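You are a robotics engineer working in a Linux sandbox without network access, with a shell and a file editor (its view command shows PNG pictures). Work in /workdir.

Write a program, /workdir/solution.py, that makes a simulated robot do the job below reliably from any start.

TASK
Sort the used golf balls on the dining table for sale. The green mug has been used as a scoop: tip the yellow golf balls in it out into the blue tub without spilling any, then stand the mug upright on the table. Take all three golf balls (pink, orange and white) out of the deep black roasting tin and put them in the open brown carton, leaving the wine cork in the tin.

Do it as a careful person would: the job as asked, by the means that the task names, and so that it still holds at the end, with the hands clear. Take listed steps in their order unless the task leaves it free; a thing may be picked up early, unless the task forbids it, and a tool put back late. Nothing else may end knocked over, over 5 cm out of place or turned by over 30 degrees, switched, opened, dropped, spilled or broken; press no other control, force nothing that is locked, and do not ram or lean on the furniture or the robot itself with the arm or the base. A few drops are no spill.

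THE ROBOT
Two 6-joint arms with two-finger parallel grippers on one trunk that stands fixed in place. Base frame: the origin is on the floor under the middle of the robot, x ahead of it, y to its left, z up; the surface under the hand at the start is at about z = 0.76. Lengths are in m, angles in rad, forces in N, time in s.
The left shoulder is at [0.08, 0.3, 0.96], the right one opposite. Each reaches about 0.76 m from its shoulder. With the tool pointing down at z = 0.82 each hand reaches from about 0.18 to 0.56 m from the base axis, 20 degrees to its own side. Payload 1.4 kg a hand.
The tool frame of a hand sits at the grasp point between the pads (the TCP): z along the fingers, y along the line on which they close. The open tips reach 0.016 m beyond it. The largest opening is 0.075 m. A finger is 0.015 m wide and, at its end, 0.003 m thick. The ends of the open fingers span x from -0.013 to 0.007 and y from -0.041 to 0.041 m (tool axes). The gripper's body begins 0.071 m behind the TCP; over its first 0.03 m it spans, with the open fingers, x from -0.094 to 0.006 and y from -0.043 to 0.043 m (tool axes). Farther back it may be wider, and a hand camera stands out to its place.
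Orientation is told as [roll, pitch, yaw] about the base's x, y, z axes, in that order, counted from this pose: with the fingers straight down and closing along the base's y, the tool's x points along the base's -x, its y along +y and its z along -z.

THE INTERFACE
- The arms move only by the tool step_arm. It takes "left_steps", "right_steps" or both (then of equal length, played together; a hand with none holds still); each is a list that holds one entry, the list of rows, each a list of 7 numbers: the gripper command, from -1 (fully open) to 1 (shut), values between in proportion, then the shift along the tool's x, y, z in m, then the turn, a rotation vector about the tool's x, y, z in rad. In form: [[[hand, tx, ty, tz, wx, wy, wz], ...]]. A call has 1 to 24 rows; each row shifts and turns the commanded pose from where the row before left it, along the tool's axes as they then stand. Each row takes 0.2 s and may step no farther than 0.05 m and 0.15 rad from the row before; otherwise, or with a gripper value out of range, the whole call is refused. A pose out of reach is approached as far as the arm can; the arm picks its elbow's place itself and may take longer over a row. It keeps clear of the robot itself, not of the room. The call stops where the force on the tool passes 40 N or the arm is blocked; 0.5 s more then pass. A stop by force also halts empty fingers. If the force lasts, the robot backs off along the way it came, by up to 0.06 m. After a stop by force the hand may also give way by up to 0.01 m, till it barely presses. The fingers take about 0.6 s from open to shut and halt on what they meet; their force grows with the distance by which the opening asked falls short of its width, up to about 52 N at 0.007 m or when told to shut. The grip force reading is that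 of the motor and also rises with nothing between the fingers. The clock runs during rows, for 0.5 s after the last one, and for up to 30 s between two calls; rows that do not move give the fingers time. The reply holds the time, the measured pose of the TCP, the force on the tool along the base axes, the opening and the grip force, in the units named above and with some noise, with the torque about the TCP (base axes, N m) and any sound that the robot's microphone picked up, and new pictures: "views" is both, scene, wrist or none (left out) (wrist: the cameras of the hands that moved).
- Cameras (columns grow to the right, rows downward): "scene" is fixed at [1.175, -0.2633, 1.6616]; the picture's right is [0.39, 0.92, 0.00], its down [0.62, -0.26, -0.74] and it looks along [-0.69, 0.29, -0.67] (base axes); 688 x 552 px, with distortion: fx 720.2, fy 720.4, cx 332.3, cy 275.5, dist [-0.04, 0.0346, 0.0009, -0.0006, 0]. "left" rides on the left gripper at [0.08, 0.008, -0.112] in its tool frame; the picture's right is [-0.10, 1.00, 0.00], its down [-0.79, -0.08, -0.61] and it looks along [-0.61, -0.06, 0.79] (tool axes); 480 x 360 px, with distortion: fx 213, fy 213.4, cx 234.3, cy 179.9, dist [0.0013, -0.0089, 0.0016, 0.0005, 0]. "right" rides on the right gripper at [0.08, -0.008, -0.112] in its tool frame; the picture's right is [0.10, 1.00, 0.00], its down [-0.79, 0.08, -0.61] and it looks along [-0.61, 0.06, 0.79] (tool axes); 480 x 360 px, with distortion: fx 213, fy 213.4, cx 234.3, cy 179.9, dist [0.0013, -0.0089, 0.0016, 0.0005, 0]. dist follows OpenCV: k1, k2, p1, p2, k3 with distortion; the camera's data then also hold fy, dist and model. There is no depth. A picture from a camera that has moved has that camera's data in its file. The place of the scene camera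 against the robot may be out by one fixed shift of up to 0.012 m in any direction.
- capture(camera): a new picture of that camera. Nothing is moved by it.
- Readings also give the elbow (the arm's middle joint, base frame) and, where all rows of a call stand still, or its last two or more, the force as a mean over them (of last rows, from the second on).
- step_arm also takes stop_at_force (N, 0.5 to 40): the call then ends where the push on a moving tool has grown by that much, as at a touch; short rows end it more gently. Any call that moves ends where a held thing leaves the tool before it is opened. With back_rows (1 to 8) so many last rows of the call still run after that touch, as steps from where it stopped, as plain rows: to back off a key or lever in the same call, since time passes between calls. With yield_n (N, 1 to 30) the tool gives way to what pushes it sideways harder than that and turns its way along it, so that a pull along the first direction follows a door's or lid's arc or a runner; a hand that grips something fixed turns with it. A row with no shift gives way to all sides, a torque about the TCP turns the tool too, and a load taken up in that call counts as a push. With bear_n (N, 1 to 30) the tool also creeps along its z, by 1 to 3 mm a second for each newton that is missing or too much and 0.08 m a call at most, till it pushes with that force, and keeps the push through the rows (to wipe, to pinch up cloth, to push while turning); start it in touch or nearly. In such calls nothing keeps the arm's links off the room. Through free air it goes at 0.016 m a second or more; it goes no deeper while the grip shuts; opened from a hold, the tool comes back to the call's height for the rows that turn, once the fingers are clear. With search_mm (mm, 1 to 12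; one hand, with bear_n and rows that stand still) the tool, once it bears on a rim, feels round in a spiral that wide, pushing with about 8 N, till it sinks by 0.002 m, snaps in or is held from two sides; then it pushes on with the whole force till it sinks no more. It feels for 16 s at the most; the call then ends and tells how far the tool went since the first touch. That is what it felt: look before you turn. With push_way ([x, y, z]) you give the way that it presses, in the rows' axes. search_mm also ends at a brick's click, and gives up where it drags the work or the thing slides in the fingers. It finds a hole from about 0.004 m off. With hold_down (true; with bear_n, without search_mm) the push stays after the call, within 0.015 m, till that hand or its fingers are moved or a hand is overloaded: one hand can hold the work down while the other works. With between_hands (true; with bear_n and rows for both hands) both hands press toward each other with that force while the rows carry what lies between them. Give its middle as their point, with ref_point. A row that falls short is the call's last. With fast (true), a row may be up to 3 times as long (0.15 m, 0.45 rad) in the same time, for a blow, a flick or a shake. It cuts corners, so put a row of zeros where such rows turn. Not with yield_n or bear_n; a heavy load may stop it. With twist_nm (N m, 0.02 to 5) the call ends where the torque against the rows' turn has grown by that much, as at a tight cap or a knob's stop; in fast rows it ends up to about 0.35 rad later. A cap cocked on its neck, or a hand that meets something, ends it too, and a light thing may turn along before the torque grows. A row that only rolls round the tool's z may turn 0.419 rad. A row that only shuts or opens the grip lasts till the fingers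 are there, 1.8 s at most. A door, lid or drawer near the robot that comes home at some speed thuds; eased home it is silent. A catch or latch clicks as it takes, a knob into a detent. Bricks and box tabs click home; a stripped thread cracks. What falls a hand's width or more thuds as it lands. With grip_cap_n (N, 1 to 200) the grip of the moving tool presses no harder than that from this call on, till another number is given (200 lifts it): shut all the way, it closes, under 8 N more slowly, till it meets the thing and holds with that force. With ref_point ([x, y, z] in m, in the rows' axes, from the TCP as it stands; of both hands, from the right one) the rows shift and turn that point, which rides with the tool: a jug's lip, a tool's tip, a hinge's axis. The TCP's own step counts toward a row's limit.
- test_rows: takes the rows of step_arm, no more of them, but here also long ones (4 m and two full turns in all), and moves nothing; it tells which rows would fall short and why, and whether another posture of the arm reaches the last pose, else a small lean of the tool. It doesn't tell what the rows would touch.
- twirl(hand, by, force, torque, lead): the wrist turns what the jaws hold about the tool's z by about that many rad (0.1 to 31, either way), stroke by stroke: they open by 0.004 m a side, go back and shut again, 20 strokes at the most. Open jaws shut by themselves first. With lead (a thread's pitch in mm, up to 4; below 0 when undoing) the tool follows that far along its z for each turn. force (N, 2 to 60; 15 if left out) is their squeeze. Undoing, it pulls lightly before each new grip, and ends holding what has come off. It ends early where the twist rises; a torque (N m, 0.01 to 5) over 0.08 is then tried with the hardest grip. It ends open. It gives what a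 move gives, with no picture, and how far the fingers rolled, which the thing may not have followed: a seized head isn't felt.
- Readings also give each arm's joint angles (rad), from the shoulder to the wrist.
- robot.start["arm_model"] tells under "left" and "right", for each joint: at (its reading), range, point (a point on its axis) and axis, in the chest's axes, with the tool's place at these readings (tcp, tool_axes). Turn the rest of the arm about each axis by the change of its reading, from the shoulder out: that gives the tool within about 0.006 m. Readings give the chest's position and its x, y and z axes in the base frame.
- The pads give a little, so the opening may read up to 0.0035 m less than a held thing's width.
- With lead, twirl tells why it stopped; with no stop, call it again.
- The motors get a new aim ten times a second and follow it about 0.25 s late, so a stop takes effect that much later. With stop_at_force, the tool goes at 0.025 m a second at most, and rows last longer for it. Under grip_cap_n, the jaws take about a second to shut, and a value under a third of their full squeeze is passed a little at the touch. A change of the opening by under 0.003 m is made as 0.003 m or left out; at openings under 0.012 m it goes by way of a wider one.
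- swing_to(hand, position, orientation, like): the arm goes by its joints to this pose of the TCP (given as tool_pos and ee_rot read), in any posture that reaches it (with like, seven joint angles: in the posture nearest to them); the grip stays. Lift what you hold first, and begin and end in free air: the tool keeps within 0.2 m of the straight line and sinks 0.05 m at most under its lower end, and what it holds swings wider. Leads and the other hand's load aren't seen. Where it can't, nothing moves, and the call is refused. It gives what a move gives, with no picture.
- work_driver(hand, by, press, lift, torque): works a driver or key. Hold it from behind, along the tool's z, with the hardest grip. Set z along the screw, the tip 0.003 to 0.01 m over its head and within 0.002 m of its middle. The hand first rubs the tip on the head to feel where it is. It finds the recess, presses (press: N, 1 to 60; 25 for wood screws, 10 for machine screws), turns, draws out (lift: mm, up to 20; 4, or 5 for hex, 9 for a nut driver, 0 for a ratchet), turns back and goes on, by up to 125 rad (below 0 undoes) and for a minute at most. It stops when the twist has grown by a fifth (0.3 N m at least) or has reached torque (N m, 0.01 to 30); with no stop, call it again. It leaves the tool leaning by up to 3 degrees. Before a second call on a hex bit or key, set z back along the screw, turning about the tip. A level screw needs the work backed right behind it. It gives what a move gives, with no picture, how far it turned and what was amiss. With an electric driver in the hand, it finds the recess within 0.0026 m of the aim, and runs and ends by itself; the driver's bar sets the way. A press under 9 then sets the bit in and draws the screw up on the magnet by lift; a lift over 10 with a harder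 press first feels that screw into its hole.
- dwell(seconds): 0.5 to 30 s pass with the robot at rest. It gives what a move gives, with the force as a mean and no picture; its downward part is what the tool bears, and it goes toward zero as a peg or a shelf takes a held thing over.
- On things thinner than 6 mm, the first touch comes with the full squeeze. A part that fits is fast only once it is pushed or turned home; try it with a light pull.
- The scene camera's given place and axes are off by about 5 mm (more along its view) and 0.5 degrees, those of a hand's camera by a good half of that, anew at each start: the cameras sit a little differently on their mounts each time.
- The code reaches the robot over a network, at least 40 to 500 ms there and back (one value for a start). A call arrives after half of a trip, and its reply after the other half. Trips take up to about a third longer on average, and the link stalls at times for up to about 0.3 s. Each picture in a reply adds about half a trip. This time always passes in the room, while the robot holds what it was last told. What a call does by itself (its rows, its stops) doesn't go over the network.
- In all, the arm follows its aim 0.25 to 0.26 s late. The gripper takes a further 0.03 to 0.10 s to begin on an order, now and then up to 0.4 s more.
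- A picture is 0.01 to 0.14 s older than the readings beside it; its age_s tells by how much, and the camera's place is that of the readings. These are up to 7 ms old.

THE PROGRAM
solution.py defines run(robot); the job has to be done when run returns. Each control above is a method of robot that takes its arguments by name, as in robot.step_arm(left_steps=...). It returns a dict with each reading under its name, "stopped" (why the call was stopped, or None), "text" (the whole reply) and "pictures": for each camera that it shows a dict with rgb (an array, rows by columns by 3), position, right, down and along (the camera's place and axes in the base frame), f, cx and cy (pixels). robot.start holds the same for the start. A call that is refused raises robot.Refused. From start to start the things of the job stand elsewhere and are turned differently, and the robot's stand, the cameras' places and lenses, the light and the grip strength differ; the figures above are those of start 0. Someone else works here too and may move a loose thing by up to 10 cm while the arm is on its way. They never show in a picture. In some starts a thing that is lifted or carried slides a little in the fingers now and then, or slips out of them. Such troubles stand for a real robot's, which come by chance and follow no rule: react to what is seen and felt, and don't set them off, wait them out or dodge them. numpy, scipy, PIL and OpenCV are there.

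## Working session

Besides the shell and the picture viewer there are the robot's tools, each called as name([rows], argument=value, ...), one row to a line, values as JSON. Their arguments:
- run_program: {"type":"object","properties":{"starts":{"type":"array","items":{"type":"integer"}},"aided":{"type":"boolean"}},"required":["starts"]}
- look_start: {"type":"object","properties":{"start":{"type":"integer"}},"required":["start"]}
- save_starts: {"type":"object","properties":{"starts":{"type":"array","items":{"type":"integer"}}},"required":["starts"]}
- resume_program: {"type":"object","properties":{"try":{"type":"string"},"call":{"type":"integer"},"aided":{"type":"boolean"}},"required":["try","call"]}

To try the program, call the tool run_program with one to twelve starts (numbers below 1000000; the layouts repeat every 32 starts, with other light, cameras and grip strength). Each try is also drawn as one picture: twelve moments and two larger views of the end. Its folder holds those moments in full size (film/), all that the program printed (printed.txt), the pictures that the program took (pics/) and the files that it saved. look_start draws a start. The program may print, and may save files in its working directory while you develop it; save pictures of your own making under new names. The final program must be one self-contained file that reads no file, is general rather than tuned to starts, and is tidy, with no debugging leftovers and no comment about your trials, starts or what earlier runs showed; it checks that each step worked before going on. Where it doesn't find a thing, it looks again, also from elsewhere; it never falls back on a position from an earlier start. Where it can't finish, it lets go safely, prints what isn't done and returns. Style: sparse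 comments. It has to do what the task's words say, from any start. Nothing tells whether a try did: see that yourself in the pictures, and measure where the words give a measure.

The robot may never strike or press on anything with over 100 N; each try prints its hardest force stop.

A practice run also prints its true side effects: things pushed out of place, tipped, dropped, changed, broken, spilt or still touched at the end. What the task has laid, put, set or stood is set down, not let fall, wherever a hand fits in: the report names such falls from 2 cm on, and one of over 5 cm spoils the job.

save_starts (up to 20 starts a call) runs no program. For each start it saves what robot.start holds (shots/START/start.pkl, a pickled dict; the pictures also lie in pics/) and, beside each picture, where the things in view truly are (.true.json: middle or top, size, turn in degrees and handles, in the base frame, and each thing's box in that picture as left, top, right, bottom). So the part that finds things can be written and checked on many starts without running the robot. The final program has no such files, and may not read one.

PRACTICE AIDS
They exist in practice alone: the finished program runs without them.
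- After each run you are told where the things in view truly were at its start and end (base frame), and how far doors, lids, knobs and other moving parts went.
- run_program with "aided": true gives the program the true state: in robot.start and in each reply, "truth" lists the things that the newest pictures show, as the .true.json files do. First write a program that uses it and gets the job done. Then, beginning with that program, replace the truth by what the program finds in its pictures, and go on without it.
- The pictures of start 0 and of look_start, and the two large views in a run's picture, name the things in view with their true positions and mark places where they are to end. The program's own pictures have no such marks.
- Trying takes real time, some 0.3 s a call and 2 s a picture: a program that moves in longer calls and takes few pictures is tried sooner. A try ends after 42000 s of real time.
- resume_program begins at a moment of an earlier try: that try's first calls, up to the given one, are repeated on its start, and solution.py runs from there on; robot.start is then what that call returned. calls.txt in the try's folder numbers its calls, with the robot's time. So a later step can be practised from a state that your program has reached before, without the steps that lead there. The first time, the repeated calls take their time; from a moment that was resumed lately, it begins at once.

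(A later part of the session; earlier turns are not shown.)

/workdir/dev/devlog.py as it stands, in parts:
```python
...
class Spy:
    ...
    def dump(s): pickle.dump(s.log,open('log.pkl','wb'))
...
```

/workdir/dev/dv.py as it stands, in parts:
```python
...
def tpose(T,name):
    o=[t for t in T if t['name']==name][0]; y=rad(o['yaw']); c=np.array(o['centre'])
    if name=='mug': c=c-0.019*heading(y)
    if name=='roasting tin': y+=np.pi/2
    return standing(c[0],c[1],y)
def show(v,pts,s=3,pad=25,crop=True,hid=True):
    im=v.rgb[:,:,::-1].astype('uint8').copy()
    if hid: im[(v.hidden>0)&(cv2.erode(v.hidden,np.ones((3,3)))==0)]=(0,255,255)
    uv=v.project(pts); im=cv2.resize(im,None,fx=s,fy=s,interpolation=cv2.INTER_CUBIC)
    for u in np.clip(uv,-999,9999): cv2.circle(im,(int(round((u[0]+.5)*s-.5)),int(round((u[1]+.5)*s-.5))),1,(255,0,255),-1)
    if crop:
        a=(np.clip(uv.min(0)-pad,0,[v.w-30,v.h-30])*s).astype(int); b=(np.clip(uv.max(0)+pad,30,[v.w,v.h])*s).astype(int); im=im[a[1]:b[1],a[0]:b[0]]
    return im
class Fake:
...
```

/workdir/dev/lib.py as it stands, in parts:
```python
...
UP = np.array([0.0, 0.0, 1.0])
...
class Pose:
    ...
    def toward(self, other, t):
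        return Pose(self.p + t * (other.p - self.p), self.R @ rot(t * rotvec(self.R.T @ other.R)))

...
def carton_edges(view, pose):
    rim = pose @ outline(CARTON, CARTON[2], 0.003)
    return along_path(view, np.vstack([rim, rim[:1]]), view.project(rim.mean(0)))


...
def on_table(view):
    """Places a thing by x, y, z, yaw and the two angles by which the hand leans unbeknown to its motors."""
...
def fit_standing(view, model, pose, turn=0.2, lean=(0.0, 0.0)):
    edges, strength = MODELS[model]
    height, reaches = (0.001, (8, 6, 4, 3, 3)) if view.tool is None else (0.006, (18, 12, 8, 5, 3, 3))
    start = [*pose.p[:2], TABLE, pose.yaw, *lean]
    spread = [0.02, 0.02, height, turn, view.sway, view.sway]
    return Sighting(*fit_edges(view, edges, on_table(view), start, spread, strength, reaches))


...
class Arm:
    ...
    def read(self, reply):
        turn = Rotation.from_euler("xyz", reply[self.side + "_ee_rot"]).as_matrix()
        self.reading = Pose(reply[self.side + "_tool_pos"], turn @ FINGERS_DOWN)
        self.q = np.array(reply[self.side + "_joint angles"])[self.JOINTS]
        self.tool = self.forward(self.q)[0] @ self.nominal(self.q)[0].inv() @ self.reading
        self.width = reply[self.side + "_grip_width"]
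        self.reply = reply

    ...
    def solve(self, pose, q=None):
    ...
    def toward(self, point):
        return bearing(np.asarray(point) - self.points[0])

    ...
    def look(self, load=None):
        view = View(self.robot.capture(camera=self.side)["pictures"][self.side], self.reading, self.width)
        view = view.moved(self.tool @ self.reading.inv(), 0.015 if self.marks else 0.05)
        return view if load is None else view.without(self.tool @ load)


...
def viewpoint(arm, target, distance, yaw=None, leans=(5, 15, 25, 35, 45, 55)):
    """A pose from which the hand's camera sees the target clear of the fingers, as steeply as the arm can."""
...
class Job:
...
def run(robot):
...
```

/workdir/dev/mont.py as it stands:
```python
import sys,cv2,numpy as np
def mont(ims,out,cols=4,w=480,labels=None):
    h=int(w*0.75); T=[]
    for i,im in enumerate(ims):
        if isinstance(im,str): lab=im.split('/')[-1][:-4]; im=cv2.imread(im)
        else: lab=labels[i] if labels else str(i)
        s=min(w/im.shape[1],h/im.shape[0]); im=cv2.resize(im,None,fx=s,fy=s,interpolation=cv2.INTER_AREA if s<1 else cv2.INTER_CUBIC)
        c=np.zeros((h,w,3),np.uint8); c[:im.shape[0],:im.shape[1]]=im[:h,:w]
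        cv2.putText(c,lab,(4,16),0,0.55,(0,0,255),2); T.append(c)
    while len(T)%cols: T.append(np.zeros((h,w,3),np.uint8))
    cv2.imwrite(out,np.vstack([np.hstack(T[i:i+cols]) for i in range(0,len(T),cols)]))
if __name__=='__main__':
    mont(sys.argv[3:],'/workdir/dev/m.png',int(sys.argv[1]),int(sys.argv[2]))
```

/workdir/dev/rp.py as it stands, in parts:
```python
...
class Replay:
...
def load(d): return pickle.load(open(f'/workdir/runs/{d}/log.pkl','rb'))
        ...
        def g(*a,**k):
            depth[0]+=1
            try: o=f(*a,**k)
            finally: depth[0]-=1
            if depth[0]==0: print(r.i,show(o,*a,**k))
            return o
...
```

run_program(starts=[10,15,3], aided=true)

```text
start 10: the program ran to its end; ended at 125 s after 79 calls; force stops 0; side effects: none; picture: runs/009_start10/film.png
truly, at the start (base frame, m): mug middle [0.578, -0.231, 0.807], turned 179.0 degrees; clean-ball tub middle [0.638, 0.027, 0.782], turned -5.0 degrees; muddy golf ball middle [0.6, -0.219, 0.788], turned -78.0 degrees; golf ball middle [0.593, -0.244, 0.822], turned 20.0 degrees; dining table top [0.554, 0.019, 0.76], turned -91.0 degrees; muddy golf ball middle [0.487, 0.22, 0.785], turned -91.0 degrees; sale carton middle [0.484, -0.084, 0.782], turned -90.0 degrees; muddy golf ball middle [0.627, 0.218, 0.785], turned -91.0 degrees; muddy golf ball middle [0.557, 0.219, 0.785], turned -91.0 degrees; roasting tin middle [0.554, 0.219, 0.797], turned -91.0 degrees; wine cork middle [0.666, 0.153, 0.786], turned -91.0 degrees; monoxide detector test button middle [0.728, 0.303, 0.797], slid to -0.0 (shut 0.0, open 0.003); monoxide detector middle [0.761, 0.332, 0.777], turned -91.0 degrees; battery tester middle [0.752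, 0.186, 0.777], turned -91.0 degrees; food pouch middle [0.771, -0.294, 0.767]; muddy golf ball middle [0.743, 0.473, 0.784], turned -5.0 degrees
truly, at the end (base frame, m): mug middle [0.577, -0.228, 0.807], turned 180.0 degrees; clean-ball tub middle [0.637, 0.032, 0.782], turned -6.0 degrees; muddy golf ball middle [0.643, 0.024, 0.785], turned 35.0 degrees; golf ball middle [0.602, -0.003, 0.785], turned -113.0 degrees; dining table top [0.554, 0.019, 0.76], turned -91.0 degrees; muddy golf ball middle [0.481, -0.1, 0.785], turned -107.0 degrees; sale carton middle [0.484, -0.084, 0.782], turned -90.0 degrees; muddy golf ball middle [0.627, 0.218, 0.785], turned -91.0 degrees; muddy golf ball middle [0.557, 0.219, 0.785], turned -91.0 degrees; twenty pence coin middle [0.739, -0.012, 0.765], turned 134.0 degrees; ten pence coin middle [0.739, 0.017, 0.765], turned 151.0 degrees; one penny coin middle [0.74, 0.047, 0.765], turned 92.0 degrees; twenty pence coin middle [0.769, -0.013, 0.765], turned 134.0 degrees; wine cork middle [0.666, 0.153, 0.786], turned -91.0 degrees; pound coin middle [0.769, 0.017, 0.765], turned 22.0 degrees; pound coin middle [0.74, 0.076, 0.765], turned -149.0 degrees
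truly, parts that move: monoxide detector test button slides from 0 (shut) to 3 (open) mm: -0 at the start, -0 to -0 on the way, -0 at the end; vacuum sealer start button slides from 0 (shut) to 3 (open) mm: -0 at the start, -0 to -0 on the way, -0 at the end; label printer balls button slides from 0 (shut) to 3 (open) mm: -0 at the start, -0 to -0 on the way, -0 at the end; label printer wine button slides from 0 (shut) to 3 (open) mm: -0 at the start, -0 to -0 on the way, -0 at the end; label printer power switch turns from -9 (shut) to 9 (open) degrees: -9 at the start, -9 to -9 on the way, -9 at the end; label printer freezer button slides from 0 (shut) to 3 (open) mm: -0 at the start, -0 to -0 on the way, -0 at the end; battery tester contact slider slides from 0 (shut) to 10 (open) mm: 0 at the start, 0 to 0 on the way, 0 at the end; monoxide detector battery flap turns from 0 (shut) to 120 (open) degrees: -0 at the start, -0 to -0 on the way, -0 at the end
a pose is out of reach
Not done: the balls are not in the carton
calls 80 real 543 {'step_arm': 479, 'capture': 50}

start 15: the program ran to its end; ended at 212 s after 131 calls; force stops 0; side effects: none; picture: runs/009_start15/film.png
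truly, at the start (base frame, m): mug middle [0.548, -0.333, 0.807], turned 176.0 degrees; clean-ball tub middle [0.595, -0.151, 0.782], turned -89.0 degrees; muddy golf ball middle [0.57, -0.322, 0.788], turned -81.0 degrees; golf ball middle [0.562, -0.347, 0.822], turned 16.0 degrees; dining table top [0.54, -0.081, 0.76], turned -94.0 degrees; muddy golf ball middle [0.486, 0.124, 0.785], turned -94.0 degrees; sale carton middle [0.459, -0.155, 0.782], turned -94.0 degrees; muddy golf ball middle [0.626, 0.113, 0.785], turned -94.0 degrees; muddy golf ball middle [0.556, 0.118, 0.785], turned -94.0 degrees; roasting tin middle [0.553, 0.118, 0.797], turned -94.0 degrees; monoxide detector test button middle [0.732, 0.191, 0.797], slid to -0.0 (shut 0.0, open 0.003); muddy golf ball middle [0.758, 0.359, 0.784], turned -9.0 degrees; wine cork middle [0.661, 0.045, 0.786], turned -94.0 degrees; monoxide detector middle [0.767, 0.217, 0.777], turned -94.0 degrees; vacuum sealer start button middle [0.676, -0.684, 0.882], slid to -0.0 (shut 0.0, open 0.003); vacuum sealer stop button middle [0.671, -0.743, 0.882], slid to -0.0 (shut 0.0, open 0.003)
truly, at the end (base frame, m): mug middle [0.54, -0.327, 0.807], turned 172.0 degrees; clean-ball tub middle [0.595, -0.146, 0.782], turned -89.0 degrees; muddy golf ball middle [0.595, -0.187, 0.785], turned -45.0 degrees; golf ball middle [0.595, -0.143, 0.785], turned 134.0 degrees; dining table top [0.54, -0.081, 0.76], turned -94.0 degrees; muddy golf ball middle [0.484, -0.184, 0.785], turned 168.0 degrees; sale carton middle [0.464, -0.163, 0.782], turned -103.0 degrees; muddy golf ball middle [0.439, -0.182, 0.785], turned -116.0 degrees; muddy golf ball middle [0.468, -0.123, 0.785], turned 178.0 degrees; roasting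 tin middle [0.553, 0.118, 0.797], turned -94.0 degrees
truly, parts that move: monoxide detector test button slides from 0 (shut) to 3 (open) mm: -0 at the start, -0 to -0 on the way, -0 at the end; vacuum sealer start button slides from 0 (shut) to 3 (open) mm: -0 at the start, -0 to -0 on the way, -0 at the end; vacuum sealer stop button slides from 0 (shut) to 3 (open) mm: -0 at the start, -0 to -0 on the way, -0 at the end; label printer balls button slides from 0 (shut) to 3 (open) mm: -0 at the start, -0 to -0 on the way, -0 at the end; label printer wine button slides from 0 (shut) to 3 (open) mm: -0 at the start, -0 to -0 on the way, -0 at the end; label printer power switch turns from -9 (shut) to 9 (open) degrees: -9 at the start, -9 to -9 on the way, -9 at the end; label printer freezer button slides from 0 (shut) to 3 (open) mm: -0 at the start, -0 to -0 on the way, -0 at the end; battery tester contact slider slides from 0 (shut) to 10 (open) mm: 0 at the start, 0 to 0 on the way, 0 at the end
Done.
calls 132 real 913 {'step_arm': 816, 'capture': 74}

start 3: the program ran to its end; ended at 175 s after 103 calls; force stops 0; side effects: none; picture: runs/009_start3/film.png
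truly, at the start (base frame, m): mug middle [0.563, -0.233, 0.807], turned 178.0 degrees; clean-ball tub middle [0.603, -0.043, 0.782], turned 1.0 degrees; muddy golf ball middle [0.584, -0.221, 0.788], turned -79.0 degrees; golf ball middle [0.577, -0.246, 0.822], turned 19.0 degrees; dining table top [0.544, 0.018, 0.76], turned -92.0 degrees; muddy golf ball middle [0.481, 0.22, 0.785], turned -92.0 degrees; sale carton middle [0.466, -0.059, 0.782], turned -92.0 degrees; muddy golf ball middle [0.621, 0.215, 0.785], turned -92.0 degrees; muddy golf ball middle [0.551, 0.218, 0.785], turned -92.0 degrees; roasting tin middle [0.548, 0.218, 0.797], turned -92.0 degrees; wine cork middle [0.659, 0.149, 0.786], turned -92.0 degrees; monoxide detector test button middle [0.724, 0.298, 0.797], slid to -0.0 (shut 0.0, open 0.003); monoxide detector middle [0.757, 0.326, 0.777], turned -92.0 degrees; food pouch middle [0.753, -0.299, 0.767]; battery tester middle [0.745, 0.18, 0.777], turned -92.0 degrees; muddy golf ball middle [0.743, 0.467, 0.784], turned -7.0 degrees
truly, at the end (base frame, m): mug middle [0.557, -0.235, 0.807], turned -180.0 degrees; clean-ball tub middle [0.603, -0.038, 0.782], turned 2.0 degrees; muddy golf ball middle [0.644, -0.077, 0.785], turned 59.0 degrees; golf ball middle [0.6, -0.015, 0.785], turned 57.0 degrees; dining table top [0.544, 0.018, 0.76], turned -92.0 degrees; muddy golf ball middle [0.483, -0.044, 0.785], turned -85.0 degrees; sale carton middle [0.466, -0.063, 0.782], turned -92.0 degrees; muddy golf ball middle [0.46, -0.108, 0.785], turned -177.0 degrees; muddy golf ball middle [0.551, 0.218, 0.785], turned -92.0 degrees; twenty pence coin middle [0.728, -0.018, 0.765], turned 132.0 degrees; ten pence coin middle [0.729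, 0.012, 0.765], turned 150.0 degrees; one penny coin middle [0.73, 0.041, 0.765], turned 90.0 degrees; twenty pence coin middle [0.758, -0.019, 0.765], turned 132.0 degrees; wine cork middle [0.659, 0.149, 0.786], turned -92.0 degrees; pound coin middle [0.759, 0.011, 0.765], turned 21.0 degrees; pound coin middle [0.731, 0.071, 0.765], turned -150.0 degrees
truly, parts that move: monoxide detector test button slides from 0 (shut) to 3 (open) mm: -0 at the start, -0 to -0 on the way, -0 at the end; vacuum sealer start button slides from 0 (shut) to 3 (open) mm: -0 at the start, -0 to -0 on the way, -0 at the end; label printer balls button slides from 0 (shut) to 3 (open) mm: -0 at the start, -0 to -0 on the way, -0 at the end; label printer wine button slides from 0 (shut) to 3 (open) mm: -0 at the start, -0 to -0 on the way, -0 at the end; label printer power switch turns from -9 (shut) to 9 (open) degrees: -9 at the start, -9 to -9 on the way, -9 at the end; label printer freezer button slides from 0 (shut) to 3 (open) mm: -0 at the start, -0 to -0 on the way, -0 at the end; battery tester contact slider slides from 0 (shut) to 10 (open) mm: 0 at the start, 0 to 0 on the way, 0 at the end; monoxide detector battery flap turns from 0 (shut) to 120 (open) degrees: -0 at the start, -0 to -0 on the way, -0 at the end
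a pose is out of reach
Not done: the balls are not in the carton
calls 104 real 773 {'step_arm': 678, 'capture': 75}
```

```bash
cd /workdir/dev && (python3 rp.py 009_start10 > /tmp/a.txt 2>&1 & python3 rp.py 009_start15 > /tmp/b.txt 2>&1; wait); cat /tmp/a.txt; python3 tl.py 009_start10 009_start15
```

```text
## 009_start10
0 mug err [-8.  6. -0.] 0.2 met 0.93 seen 1.00 lean [-0. -0.]
0 tub err [-7. 10.  0.] 0.2 met 0.98 seen 1.00 lean [-0. -0.]
0 carton err [-7.  7. -0.] 0.6 met 0.94 seen 1.00 lean [-0.  0.]
0 tin err [-9. 13. -1.] 0.5 met 0.68 seen 0.94 lean [0. 0.]
4 fit mug err [-8.  6. -0.] 0.2 met 0.93 seen 1.00 lean [-0. -0.]
4 fit tub err [-7. 10.  0.] 0.2 met 0.98 seen 1.00 lean [-0. -0.]
4 fit carton err [-7.  7. -0.] 0.6 met 0.94 seen 1.00 lean [0. 0.]
4 fit tin err [-8. 13. -1.] 0.5 met 0.69 seen 1.00 lean [0. 0.]
4 tin err [-8. 13. -1.] 0.5 met 0.69 seen 1.00 lean [0. 0.]
4 orange [array([-9., 12., -0.])]
4 white [array([-8., 12., -0.]), array([105., -16.,  -1.])]
4 pink [array([-7., 12., -0.]), array([ 82., 100.,  -1.])]
4 locate met 0.73 [-6.  4.  5.] [ 1.1  2.  -2.4]
4 right learn [-0.9  0.2 -0.9  1.5 -1.3  1.8] [-1.  0. -0. -7.  4.] res [1]
4 orange [array([-18., -14.,  22.])] in tool [-107.1  299.4  269.3]
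4 orange [array([-9., 12., -0.])]
4 white [array([-22., -13.,  22.]), array([153., 208., -13.]), array([-48.,  97., -41.]), array([-162.,  165.,  -42.]), array([ 120., -166.,    3.]), array([ -98., -139.,   21.]), array([-61., 126., -20.])] in tool [-168.4  278.2  283.5]
4 white [array([-8., 12., -0.]), array([ 110., -198.,   -1.]), array([105., -16.,  -1.]), array([139., 210.,  -4.])]
4 pink []
4 pink [array([-7., 12., -0.]), array([ 82., 100.,  -1.])]
4 yellow [array([ 47., -28., -10.])] in tool [-128.4 -187.6  290.3]
4 yellow [array([-34., -19.,  -4.])]
7 fit mug err [-8.  6. -0.] 0.2 met 0.91 seen 1.00 lean [-0. -0.]
7 fit tub err [-7. 10.  0.] 0.3 met 0.98 seen 1.00 lean [-0. -0.]
7 fit carton err [-7.  7. -0.] 0.4 met 0.98 seen 0.65 lean [0. 0.]
7 fit tin at [0.545 0.232 0.759] met 0.71 seen 0.93 lean [0. 0.]
7 tin at [0.545 0.232 0.759] met 0.71 seen 0.93 lean [0. 0.]
7 orange [array([-9., 12., -0.])]
7 white [array([-8., 12., -0.]), array([105., -18.,  -1.])]
7 pink [array([-7., 12., -0.]), array([84., 97., -1.])]
7 locate met 0.62 [ 2.  6. -1.] [-1.5  0.9 -0.1]
7 right learn [-0.6  0.9 -2.1  2.6 -0.7  2. ] [-1.  0. -1. -4.  8.] res [2, 2]
7 orange [array([-9.,  4.,  4.])] in tool [ 33.5 236.7 140.1]
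7 orange [array([-9., 12., -0.])]
7 white [array([-7., 15., -2.]), array([ 149., -219.,  -15.]), array([114., 277.,  -9.])] in tool [-19.1 209.4 182.4]
7 white [array([-8., 12., -0.]), array([105., -18.,  -1.]), array([139., 210.,  -4.]), array([ 110., -199.,   -1.])]
7 pink [array([-11.,   5.,   3.])] in tool [-64.4 166.4 206.8]
7 pink [array([-7., 12., -0.]), array([84., 97., -1.])]
7 yellow []
7 yellow [array([-35., -19.,  -4.])]
9 fit mug err [-5.  9.  0.] 0.5 met 0.93 seen 1.00 lean [ 1.1 -0.2]
12 fit mug err [-1.  9.  1.] 0.5 met 0.93 seen 1.00 lean [ 0.4 -0.2]
15 fit mug err [-4.  8. -0.] 0.5 met 0.80 seen 0.60 lean [-0.   0.4]
17 fit mug err [ 4.  7. -3.] 0.5 met 0.86 seen 0.58 lean [0.2 0.2]
21 in hand met 0.97 d [-2.  -1.   3.8] [ 0.4 -4.2 -0.6]
24 in hand met 0.98 d [-0.  -0.  -0.6] [-0.1  0.   0.1]
24 fit tub err [-3.  8.  5.] 0.7 met 1.00 seen 0.85 lean [ 0.7 -0.3]
27 in hand met 0.98 d [1.7 0.  1. ] [-0.3  3.   0.1]
27 fit tub err [-5.  7.  6.] 0.3 met 0.86 seen 0.72 lean [ 0.5 -0.4]
29 in hand met 0.98 d [-0.2 -0.4  1.5] [ 0.2  0.4 -0.9]
29 fit tub err [-7.  4.  8.] 0.4 met 0.76 seen 0.49 lean [-0.5 -0.5]
37 in hand met 0.98 d [ 0.4  1.3 -2.3] [-0.5 -0.2  1.7]
37 fit tub err [-1.  6.  2.] 0.8 met 1.00 seen 0.90 lean [ 0.7 -0.2]
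38 fit carton err [-9. -0. -0.] -1.7 met 0.96 seen 0.37 lean [0. 0.]
38 carton NONE
40 in hand met 0.98 d [-2.1 -0.7  0.1] [ 0.5 -2.9 -1. ]
47 fit mug err [-5.  7. -3.] -0.2 met 0.93 seen 1.00 lean [ 0.6 -0.1]
47 empty True
51 fit mug err [-8.  5. -0.] -0.3 met 0.86 seen 1.00 lean [-0. -0.]
51 fit tub err [-6.  9.  0.] 0.0 met 0.96 seen 1.00 lean [-0. -0.]
51 fit carton err [-7.  7. -0.] 0.5 met 0.92 seen 1.00 lean [0. 0.]
51 fit tin err [-9. 13. -1.] 0.5 met 0.71 seen 1.00 lean [0. 0.]
51 tin err [-9. 13. -1.] 0.5 met 0.72 seen 1.00 lean [0. 0.]
51 orange [array([-9., 12., -0.])]
51 white [array([-8., 12., -0.]), array([105.,   0.,  -1.])]
51 pink [array([-7., 12., -0.]), array([ 82., 100.,  -1.])]
51 locate met 0.81 [-8. 15.  3.] [1.5 0.9 1.2]
51 left learn [ 0.3  0.5 -1.   1.5  1.2  1.2] [-1. -0. -0. -8. 14.] res [1]
51 orange [array([-15.,  11.,  13.])] in tool [ 18.1  90.6 238.7]
51 orange [array([-9., 12., -0.])]
51 white [array([-24.,  10.,  21.]), array([  40., -348.,   -3.]), array([-100.,  -14.,    4.]), array([-169., -119.,  -25.]), array([-170.,  -55.,  -17.]), array([-114., -111.,   -9.])] in tool [-40.5 110.  245.1]
51 white [array([-8., 12., -0.]), array([105.,   0.,  -1.]), array([ 97., -33.,  -1.]), array([94., -5., -1.])]
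51 pink [array([-29.,  11.,  23.])] in tool [-100.1  130.9  257.4]
51 pink [array([-7., 12., -0.]), array([ 82., 100.,  -1.])]
54 fit mug err [-8.  5. -0.] -0.3 met 0.86 seen 1.00 lean [-0. -0.]
54 fit tub err [-6.  9.  0.] 0.1 met 0.98 seen 1.00 lean [-0. -0.]
54 fit carton err [-7.  7. -0.] 0.5 met 0.91 seen 1.00 lean [0. 0.]
54 fit tin err [-9. 13. -1.] 0.5 met 0.69 seen 1.00 lean [0. 0.]
54 tin err [-9. 13. -1.] 0.5 met 0.69 seen 1.00 lean [0. 0.]
54 orange [array([-9., 12., -0.])]
54 white [array([-8., 12., -0.]), array([105., -17.,  -1.])]
54 pink [array([-7., 12., -0.]), array([ 82., 100.,  -1.])]
54 locate met 0.85 [ 5. -5. -1.] [1.6 0.6 0.2]
54 left learn [ 0.2  1.2 -2.3  2.9  1.7  1. ] [-0. -0. -0. -5.  9.] res [2, 2]
54 orange []
54 orange [array([-9., 12., -0.])]
54 white [array([ 64., -79.,   8.]), array([31., 96., -4.]), array([135., -24., -16.])] in tool [-138.5  169.   222.8]
54 white [array([-8., 12., -0.]), array([105., -17.,  -1.]), array([ 97., -33.,  -1.]), array([94., -5., -1.])]
54 pink []
54 pink [array([-7., 12., -0.]), array([ 82., 100.,  -1.])]
56 fit tin err [-7. 12. -0.] 0.5 met 1.00 seen 0.59 lean [-0.4  0.3]
56 cork [array([-2., 14., -2.])]
56 orange [array([-13.,  14.,  12.])] in tool [ 52.3  -9.1 197.6]
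56 white [array([-18.,  15.,  17.]), array([ 33., -53.,   0.])] in tool [-10.5   0.  209.9]
56 pink [array([-23.,  16.,  18.])] in tool [-73.3   8.9 225.7]
56 plan [0.471 0.234 0.801] yaw 6 lean 10 room 0.022
60 orange [array([-9., 10.,  6.])] in tool [ 8.2 -4.  79.2]
63 orange [array([-4., 10., -1.])] in tool [-5.9 -0.2 11.9]
68 orange [array([-5., 10.,  0.])] in tool [-1.   1.2  3.6]
71 plan [ 0.464 -0.095  0.787] yaw -8 lean 30 room 0.008
74 fit carton err [-8. 10.  2.] 1.3 met 0.89 seen 0.82 lean [ 0.2 -1.9]
74 white []
74 pink []
74 plan [ 0.472 -0.092  0.789] yaw -10 lean 30 room 0.010
79 pink []
79 orange [array([-9., 10.,  4.])] in tool [49.7  1.6 82.5]
79 white []
a pose is out of reach
Not done: the balls are not in the carton
## 009_start10
21 ['right'] mug [ 578 -232  827  180    1] z0.778 | ball [ 598 -220  807] | ball [ 593 -246  841]
24 ['right'] mug [ 645  -91  875 -144   17] z0.809 | ball [654 -75 849] | ball [670 -66 888]
27 ['right'] mug [ 647  -71  877 -152   47] z0.799 | ball [665 -69 848] | ball [655 -38 877]
29 ['right'] mug [ 642  -70  870 -154   58] z0.793 | ball [661 -71 843] | ball [648 -37 864]
37 ['right'] mug [ 645 -110  876 -143    2] z0.826 | tub [637  32 782  -6   0] z0.76 | ball [643  24 785] | ball [602  -3 785]
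40 ['right'] mug [ 577 -230  829  180    2] z0.779
47 ['right'] mug [ 577 -228  807  180    0] z0.76
74 ['left'] ball [ 473 -104  846]
79 ['left'] ball [ 481 -100  785]
## 009_start15
19 ['right'] mug [ 550 -334  821  175   19] z0.757 | ball [ 565 -323  796] | ball [ 578 -347  828]
22 ['right'] mug [ 570 -269  869 -167   16] z0.806 | ball [ 586 -258  845] | ball [ 588 -274  885]
25 ['right'] mug [ 572 -246  874 -171   45] z0.802 | ball [ 592 -248  848] | ball [ 590 -217  877]
27 ['right'] mug [ 571 -243  867 -174   58] z0.795 | ball [ 591 -251  842] | ball [ 589 -214  863]
35 ['right'] mug [ 567 -275  870 -165    2] z0.82 | tub [ 595 -146  782  -89    0] z0.76 | ball [ 595 -187  785] | ball [ 595 -143  785]
38 ['right'] mug [ 546 -333  829  176    7] z0.774
45 ['right'] mug [ 540 -327  807  172    0] z0.76
63 ['left'] ball [ 475 -172  844]
68 ['left'] ball [ 476 -173  785]
81 ['left'] ball [ 464 -130  851]
89 ['left'] ball [ 466 -121  785]
109 ['left'] ball [ 441 -185  844]
114 ['left'] ball [ 492 -141  834]
116 ['left'] ball [ 437 -110  888]
120 ['left'] ball [ 447 -195  835]
128 ['left'] ball [ 484 -184  785] | carton [ 464 -163  782 -103    0] z0.76 | ball [ 439 -182  785]
```

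View /workdir/runs/009_start15/film.png

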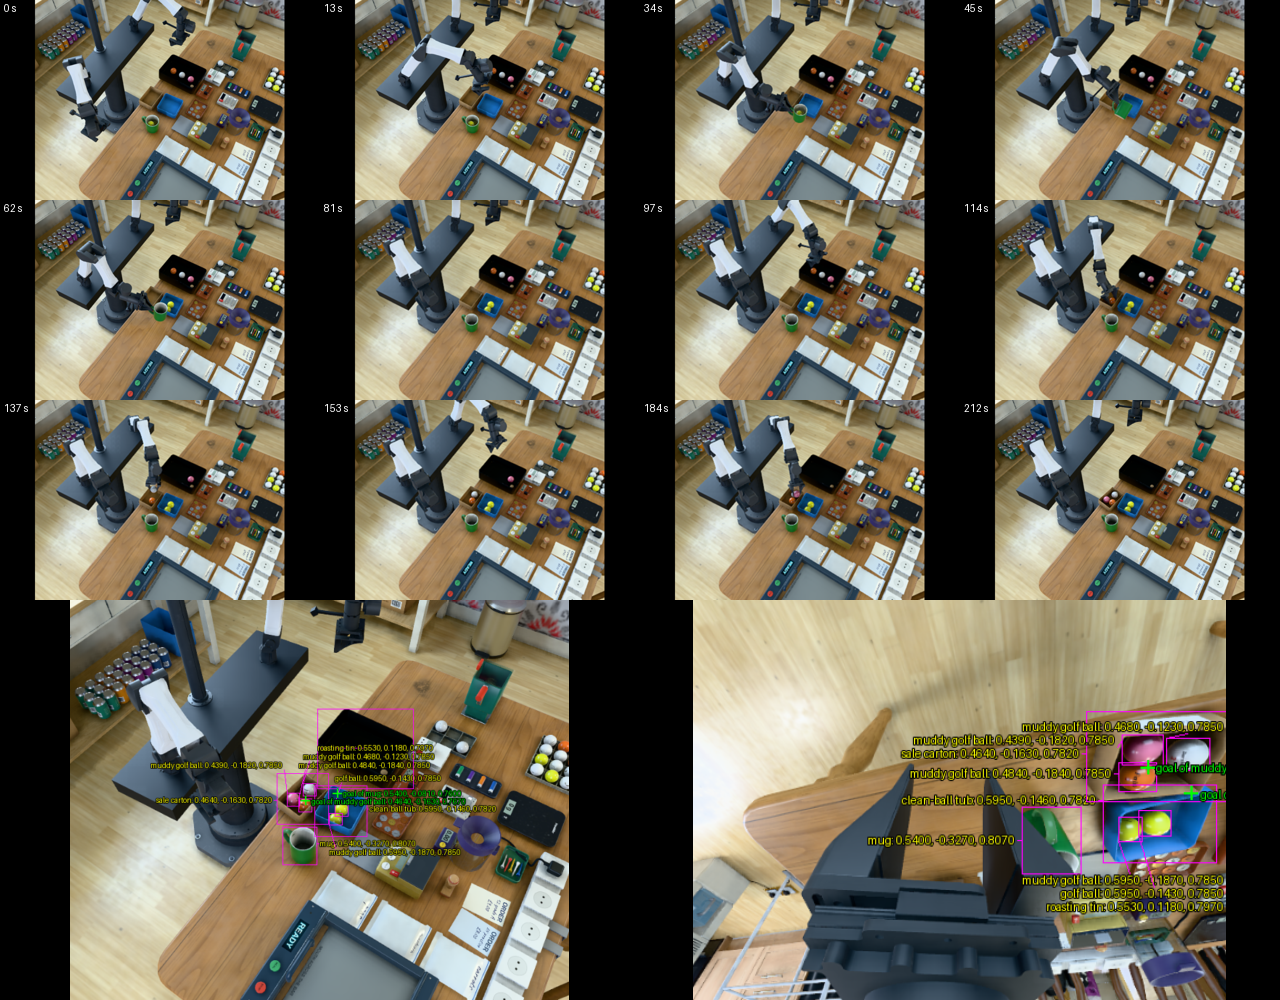

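```bash
cd /workdir/dev && awk '$1>=9' /tmp/b.txt | grep -v -E "^(4[6-9]|5[0-2]) " | cut -c1-170; cat > t11.py <<'E'
from dv import *
from rp import *
for d in ('009_start10','009_start3'):
    log=load(d); A=Arm(Fake(log[0][2]),'left')
    o=[o for n,k,o in log if 'left_tool_pos' in o][-1]; A.read(o); T=log[0][2]['truth']
    tin=tpose(T,'roasting tin'); g=viewpoint(A,tin.p+.04*UP,.34); q=A.q
    print(A.tool.p,g.p,np.degrees(A.solve(g)).round())
    for t in np.linspace(0,1,9):
        q=A.solve(A.tool.toward(g,t),q); print(t,None if q is None else np.degrees(q).round())
E
python3 t11.py
```

```text
9 fit mug err [-16.   2.  -6.] -0.5 met 0.92 seen 1.00 lean [0.6 0.3]
11 fit mug err [-12.   3.  -5.] -0.5 met 0.94 seen 1.00 lean [ 0.  -0.5]
13 fit mug err [-15.   4.  -5.] -0.5 met 0.85 seen 0.59 lean [0.1 0.4]
15 fit mug err [-7.  2. -7.] -0.5 met 0.87 seen 0.56 lean [0.  0.2]
19 in hand met 0.91 d [38.1 -2.6 -4.1] [ 1.  18.5  0.8]
22 in hand met 0.95 d [ 1.2 -0.7 -0.1] [ 0.1  2.5 -0.4]
22 fit tub err [-10.   4.   0.] -0.2 met 0.73 seen 0.77 lean [ 1.  -0.1]
25 in hand met 0.92 d [-0.1  0.3  1.5] [ 0.1 -0.4  0.7]
25 fit tub err [-11.   5.   2.] -0.4 met 0.68 seen 0.91 lean [ 1.  -0.1]
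27 in hand met 1.00 d [ 0.2 -0.1  0.6] [0.1 0.1 0.3]
27 fit tub err [-12.   5.   3.] -0.5 met 0.66 seen 0.88 lean [1.1 0.1]
35 in hand met 0.95 d [-0.1  0.5 -2.5] [-0.4  0.4 -0.7]
35 fit tub err [-1.  2. -5.] 1.6 met 1.00 seen 0.44 lean [ 0.2 -0.6]
35 tub err [-5. -1. -4.] 3.0 met 0.98 seen 0.46 lean [ 0.3 -0.6]
36 fit carton err [-17.  -2.  -0.] -1.1 met 0.90 seen 0.47 lean [0. 0.]
36 carton err [275.  84.   0.] 0.1 met 0.61 seen 1.00 lean [-0.  0.]
38 in hand met 0.93 d [-1.6 -1.   5.3] [ 0.3 -1.5  0.1]
45 fit mug err [-17.   3.  -5.] -0.1 met 0.87 seen 1.00 lean [0.6 0.2]
45 empty True
54 fit tin err [-2.  1. -1.] -0.0 met 0.76 seen 0.71 lean [ 0.2 -1.2]
54 tin err [-2.  1. -1.] -0.0 met 0.76 seen 0.71 lean [ 0.2 -1.3]
54 cork [array([ 3., -1., -2.])]
54 orange [array([-18.,   1.,   6.])] in tool [ 42.3 -18.2 191.8]
54 white [array([-21.,   4.,   7.]), array([ 21., 121.,  21.]), array([ 38., -76., -11.])] in tool [-15.9   1.9 216.7]
54 pink [array([-24.,   4.,   7.])] in tool [-74.5  21.7 244. ]
54 plan [0.464 0.126 0.794] yaw -8 lean 20 room 0.020
56 orange [array([-15.,  -2.,   1.])] in tool [20.4 -2.3 76.6]
58 orange []
61 plan [ 0.454 -0.174  0.785] yaw -21 lean 50 room 0.005
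63 fit carton err [-15.  -2.   2.] 0.5 met 0.75 seen 0.95 lean [ 0.3 -1.3]
63 white [array([-63.,  85.,   2.]), array([ 18., -30., -58.])] in tool [ 24.4 136.5  61.9]
63 pink []
63 plan [ 0.456 -0.175  0.788] yaw -21 lean 50 room 0.005
68 white [array([ 21., 106.,  15.]), array([-56., -55., -21.])] in tool [ 58.5 115.2  48.5]
68 orange [array([-14.,  -4.,   4.])] in tool [61.9 -0.1 60.6]
68 pink []
70 fit tin err [-10.   0.  -0.] -0.1 met 0.79 seen 0.58 lean [-0.4 -0.7]
70 tin err [-10.   0.  -0.] -0.1 met 0.79 seen 0.58 lean [-0.4 -0.7]
70 cork [array([ 1., -0., -2.])]
70 orange []
70 white [array([-22.,   4.,   8.]), array([ 18., 121.,  27.])] in tool [ -0.2  -5.8 211.7]
70 pink [array([-24.,   5.,   8.])] in tool [-58.5  13.2 239.4]
70 plan [0.53  0.122 0.796] yaw -6 lean 20 room 0.021
73 white [array([-18.,  -0.,   1.])] in tool [19.3 -2.5 77.2]
75 white [array([-15.,  -2.,  -2.])] in tool [-4.9 -1.6  6.9]
78 plan [ 0.444 -0.124  0.794] yaw -61 lean 30 room 0.002
81 fit carton err [-15.   4.   8.] 0.4 met 0.90 seen 0.75 lean [-1.1 -0.3]
81 orange [array([-15.,   1.,   3.])] in tool [-8.7 -9.4 81.9]
81 pink []
81 plan [ 0.446 -0.118  0.799] yaw -93 lean 40 room 0.005
89 white [array([-110.,  -47.,    4.])] in tool [  1.8 -84.7  88.7]
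89 orange [array([-11., -50., -15.])] in tool [-23.4  28.2 132.1]
89 pink []
91 fit tin err [-4.  2. -1.] 0.1 met 0.77 seen 0.64 lean [ 0.1 -1.2]
91 tin err [-4.  2. -1.] 0.1 met 0.77 seen 0.64 lean [ 0.1 -1.2]
91 cork [array([-1.,  3., -2.])]
91 orange []
91 white [array([-42., 129.,  14.])] in tool [-20.4 140.  186.3]
91 pink [array([-24.,   5.,   7.])] in tool [-74.2  32.3 221.1]
91 plan [0.598 0.12  0.794] yaw -19 lean 30 room 0.027
96 pink [array([-18.,   1.,   1.])] in tool [26.4 -2.4 72.6]
101 pink [array([-17.,  -1.,  -1.])] in tool [-4.6 -2.3  5.6]
104 plan [ 0.42  -0.186  0.794] yaw -23 lean 40 room 0.000
109 fit carton err [-1.  3. -8.] -0.2 met 0.89 seen 0.94 lean [ 0.8 -0.7]
109 orange [array([-17.,  -3.,   3.])] in tool [17.1 25.7 70.9]
109 white [array([-17.,  -3.,   2.]), array([-47.,  84.,  -0.]), array([-27.,  22., -20.]), array([-55., -13., -10.])] in tool [39.8 68.8 52.4]
109 plan [ 0.473 -0.14   0.783] yaw -47 lean 40 room 0.000
114 fit carton err [1. 1. 9.] 1.8 met 0.42 seen 0.80 lean [-1.1  1.1]
116 fit carton err [-8. -5. -3.] -1.0 met 0.86 seen 0.95 lean [ 1.8 -3.3]
116 orange [array([-16.,  -2.,   4.])] in tool [  0.3 -10.9 133.1]
116 white [array([-17.,  -3.,   4.]), array([19., 20., 14.]), array([-65.,   5.,   7.]), array([ 17., -20.,  23.])] in tool [ 37.3  14.7 106.1]
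116 plan [ 0.425 -0.194  0.784] yaw -23 lean 40 room 0.000
120 fit carton err [-15.  -2.   2.] 1.6 met 0.93 seen 0.89 lean [-0.5 -2.9]
120 orange [array([-15.,  -1.,   3.])] in tool [18.2 34.2 58.3]
120 white [array([-15.,  -1.,   2.]), array([71., 61.,  9.]), array([-53.,  -7.,  -9.])] in tool [40.9 77.3 39.8]
120 plan [ 0.42  -0.192  0.789] yaw -24 lean 40 room 0.000
128 white [array([-10.,  -3.,  -0.]), array([38., 24., -3.]), array([ 40., -61., -17.]), array([-51.,  85.,  13.])] in tool [33.3 67.4 65.8]
128 orange [array([ 17., -13.,  -4.])] in tool [-18.9  18.4 109. ]
128 pink [array([-16., -17., -17.])] in tool [ 11.    2.  100.8]
130 fit carton err [-5. -8. -7.] 0.9 met 0.76 seen 0.96 lean [ 0.2 -1.4]
130 carton NONE
130 orange [array([-14.,  -1.,   2.])] in tool [-39.5   0.4 137.7]
130 white [array([-11.,  -5.,  -1.]), array([-115.,   49.,   15.]), array([ -8.,  15., -35.]), array([14., 30., 14.]), array([-37., -15., -17.]), array([  40., -107.,  -2
130 pink [array([ 10., -29., -16.])] in tool [-34.7 -32.1 156. ]
Done.
[ 0.4791 -0.1051  0.8865] [0.4826 0.2307 1.0018] [ 9. 33. 56. 76. 90.  0.]
0.0 [ 46.  64.  30.  59. 106.  31.]
0.125 [ 43.  53.  47.  54. 103.  29.]
0.25 [ 39.  46.  55.  53. 101.  26.]
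0.375 [35. 41. 61. 55. 99. 22.]
0.5 [30. 37. 64. 57. 97. 18.]
0.625 [25. 34. 65. 60. 95. 14.]
0.75 [20. 33. 64. 65. 93. 10.]
0.875 [15. 32. 61. 70. 91.  5.]
1.0 [ 9. 33. 56. 76. 90.  0.]
[ 0.4599 -0.1101  0.8751] [0.4766 0.23   1.0018] [10. 32. 58. 75. 90. -0.]
0.0 [ 42.  64.  33.  61.  65. -47.]
0.125 [ 39.  52.  51.  54.  68. -40.]
0.25 [ 35.  45.  60.  52.  71. -33.]
0.375 [ 32.  39.  66.  53.  75. -27.]
0.5 [ 28.  35.  69.  55.  78. -21.]
0.625 [ 24.  32.  69.  59.  81. -15.]
0.75 [ 19.  31.  68.  63.  84. -10.]
0.875 [15. 30. 64. 69. 87. -5.]
1.0 [10. 32. 58. 75. 90. -0.]
```

```bash
cd /workdir/dev && cat > grab.py <<'E'
# replays runs and stores every call of the finders with its view and the truth -> /tmp/cases_RUN.pkl
from dv import *
from rp import *
import copy
def grab(d):
    r=Replay(load(d)); cases=[]; look=lib.Arm.look; ov=lib.Job.overview; J=[]
    init=lib.Job.__init__
    def jinit(j,rob): init(j,rob); J.append(j)
    def state(): j=J[0]; return dict(places=dict(j.places),balls=copy.deepcopy(j.balls),held=j.held)
    def nlook(a,*x,**k):
        v=look(a,*x,**k); c=copy.copy(v); c.layers={}; c.rgb=c.rgb.astype('uint8'); cases.append(dict(i=r.i,side=a.side,view=c,truth=r.truth,width=a.width,**state())); return v
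    def nov(j,*x,**k):
        v=ov(j,*x,**k); c=copy.copy(v); c.layers={}; c.rgb=c.rgb.astype('uint8'); cases.append(dict(i=r.i,side='scene',view=c,truth=r.truth,**state())); return v
    lib.Arm.look=nlook; lib.Job.overview=nov; lib.Job.__init__=jinit
    try: lib.run(r)
    except Done: pass
    lib.Arm.look=look; lib.Job.overview=ov; lib.Job.__init__=init
    os.makedirs('/workdir/dev/cases',exist_ok=True); pickle.dump(cases,open(f'/workdir/dev/cases/{d}.pkl','wb'))
def cases(d):
    C=pickle.load(open(f'/workdir/dev/cases/{d}.pkl','rb'))
    for c in C: c['view'].rgb=c['view'].rgb.astype('float32')
    return C
if __name__=='__main__':
    for d in sys.argv[1:]: grab(d)
E
(python3 grab.py 009_start15 & python3 grab.py 009_start10 009_start3; wait); cat > t12.py <<'E'
from dv import *
from grab import *
ims=[];lab=[]
for c in cases('009_start15'):
    if c['i'] in (63,81,89,109,114,116,120,128,130):
        v=c['view']; s=fit_standing(v,'carton',c['places']['carton'],.05)
        P=on_table(v)(np.r_[s.pose.p,s.pose.yaw,s.lean])
        ims.append(show(v,carton_edges(v,P)[0],2,30)); lab.append(f"{c['i']} {s.met:.2f}")
mont(ims,'m.png',3,520,lab)
E
python3 t12.py
```

```text
Done.
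a pose is out of reach
Not done: the balls are not in the carton
a pose is out of reach
Not done: the balls are not in the carton
```

View /workdir/dev/m.png

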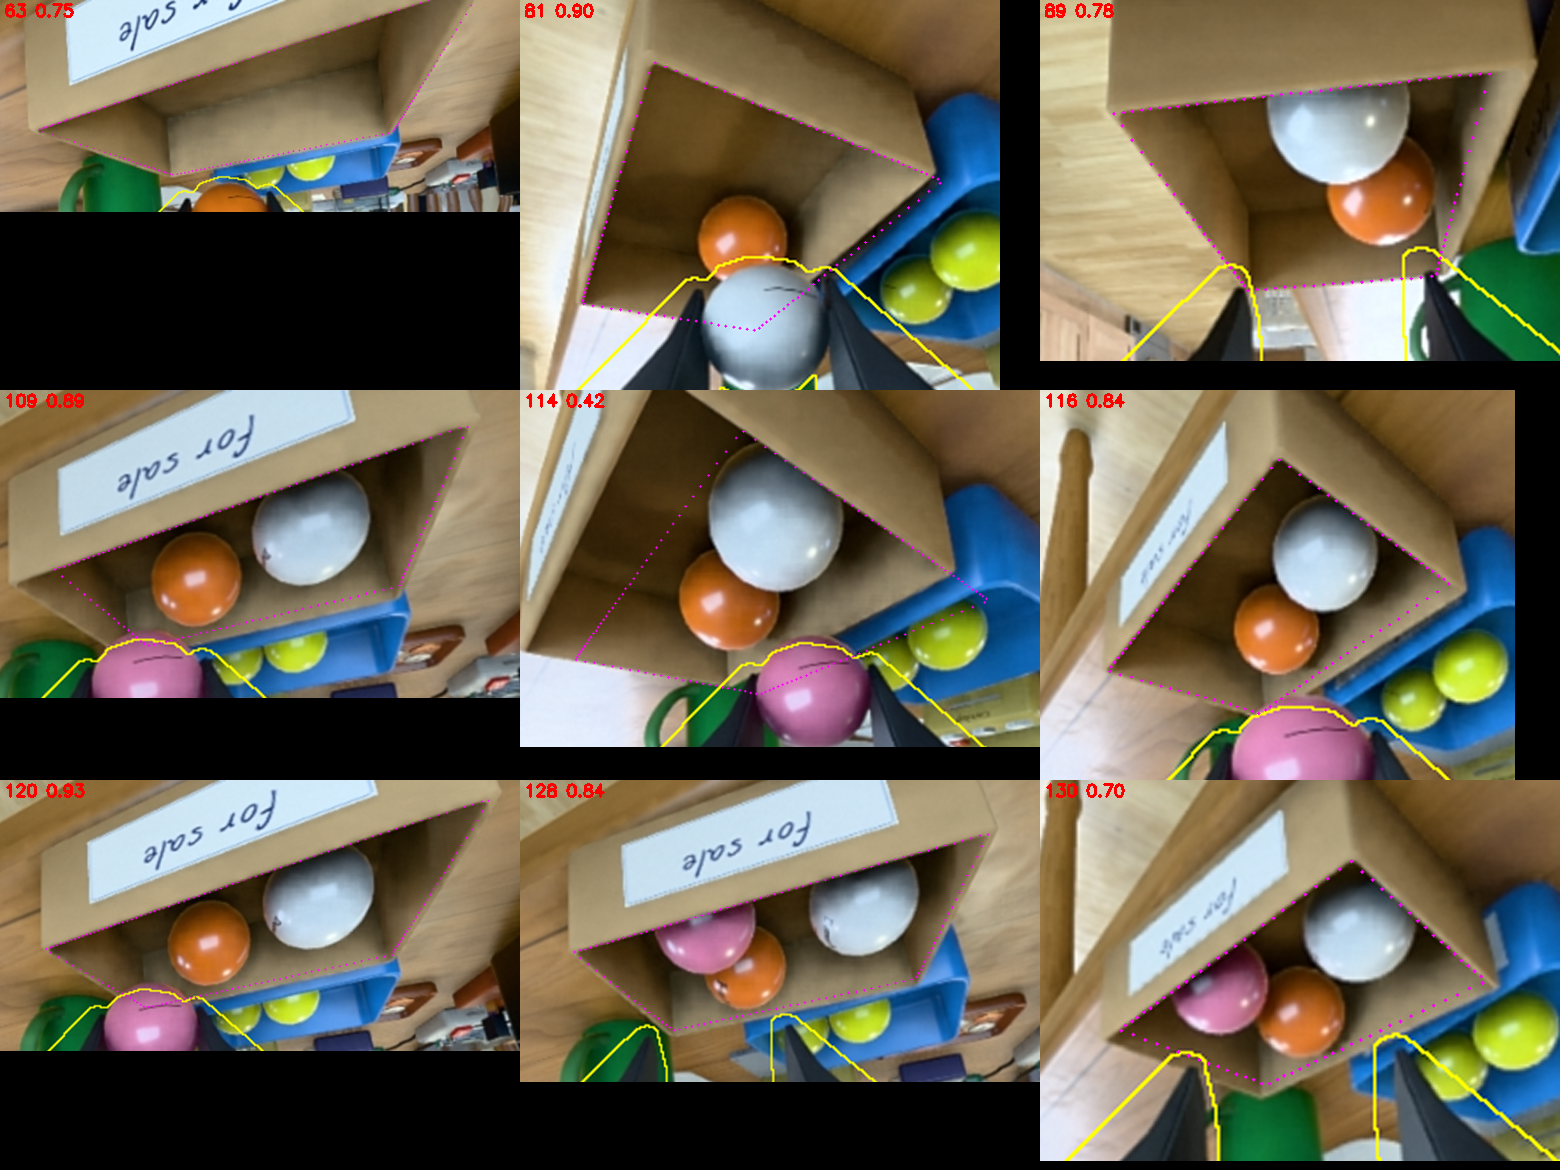

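```bash
cd /workdir/dev && cat > t11.py <<'E'
from dv import *
from rp import *
import traceback
mv=lib.Arm.move
def move(a,*P,**k):
    try: return mv(a,*P,**k)
    except lib.Trouble:
        traceback.print_stack(limit=5); q=a.goal_q; print(np.degrees(q).round(),a.goal.p)
        for p in P:
            q2=a.solve(p,q); print(p.p,None if q2 is None else np.degrees(q2).round(), a.solve(p) is None); q=q if q2 is None else q2
        raise
lib.Arm.move=move
lib.run(Replay(load('009_start10')))
E
python3 t11.py
```

```text
[ 46.  65.  29.  59. 106.  31.] [ 0.4721 -0.0919  0.88  ]
[ 0.4721 -0.0919  0.8924] None True
[ 0.4723 -0.0642  0.9002] [ 44.  57.  40.  57. 104.  30.] False
[ 0.4725 -0.0364  0.9103] [ 41.  50.  49.  54. 102.  28.] False
[ 0.4728 -0.0087  0.9204] [ 39.  46.  55.  54. 101.  26.] False
[0.473  0.0191 0.9306] [36. 42. 60. 54. 99. 24.] False
[0.4732 0.0468 0.9407] [33. 39. 63. 55. 98. 21.] False
[0.4735 0.0746 0.9508] [30. 36. 65. 57. 96. 19.] False
[0.4737 0.1023 0.9609] [27. 34. 66. 59. 95. 16.] False
[0.4739 0.1301 0.971 ] [23. 32. 66. 61. 93. 13.] False
[0.4742 0.1578 0.9811] [20. 31. 65. 64. 92. 10.] False
[0.4744 0.1856 0.9912] [16. 31. 63. 67. 91.  7.] False
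[0.4746 0.2133 1.0013] [13. 31. 60. 71. 90.  3.] False
[0.4748 0.241  1.0013] [ 9. 31. 60. 72. 89. -0.] False
[0.4748 0.241  1.0013] [ 9. 31. 60. 72. 89. -0.] False
a pose is out of reach
Not done: the balls are not in the carton  File "/workdir/dev/lib.py", line 1392, in move_balls
    ball = self.balls[colour][0] if colour in self.look_into("tin") else self.seek(colour)
  File "/workdir/dev/lib.py", line 1325, in look_into
    view = self.inspect(arm, box, 0.34 if box == "tin" else 0.24)
  File "/workdir/dev/lib.py", line 1100, in inspect
    self.travel(arm, viewpoint(arm, target + 0.04 * UP, distance if known else 0.36), load)
  File "/workdir/dev/lib.py", line 1118, in travel
    arm.move(*route(arm.goal, goal, body, self.obstacles(), floor, 0.02), rest=rest)
  File "/workdir/dev/t11.py", line 8, in move
    traceback.print_stack(limit=5); q=a.goal_q; print(np.degrees(q).round(),a.goal.p)
```

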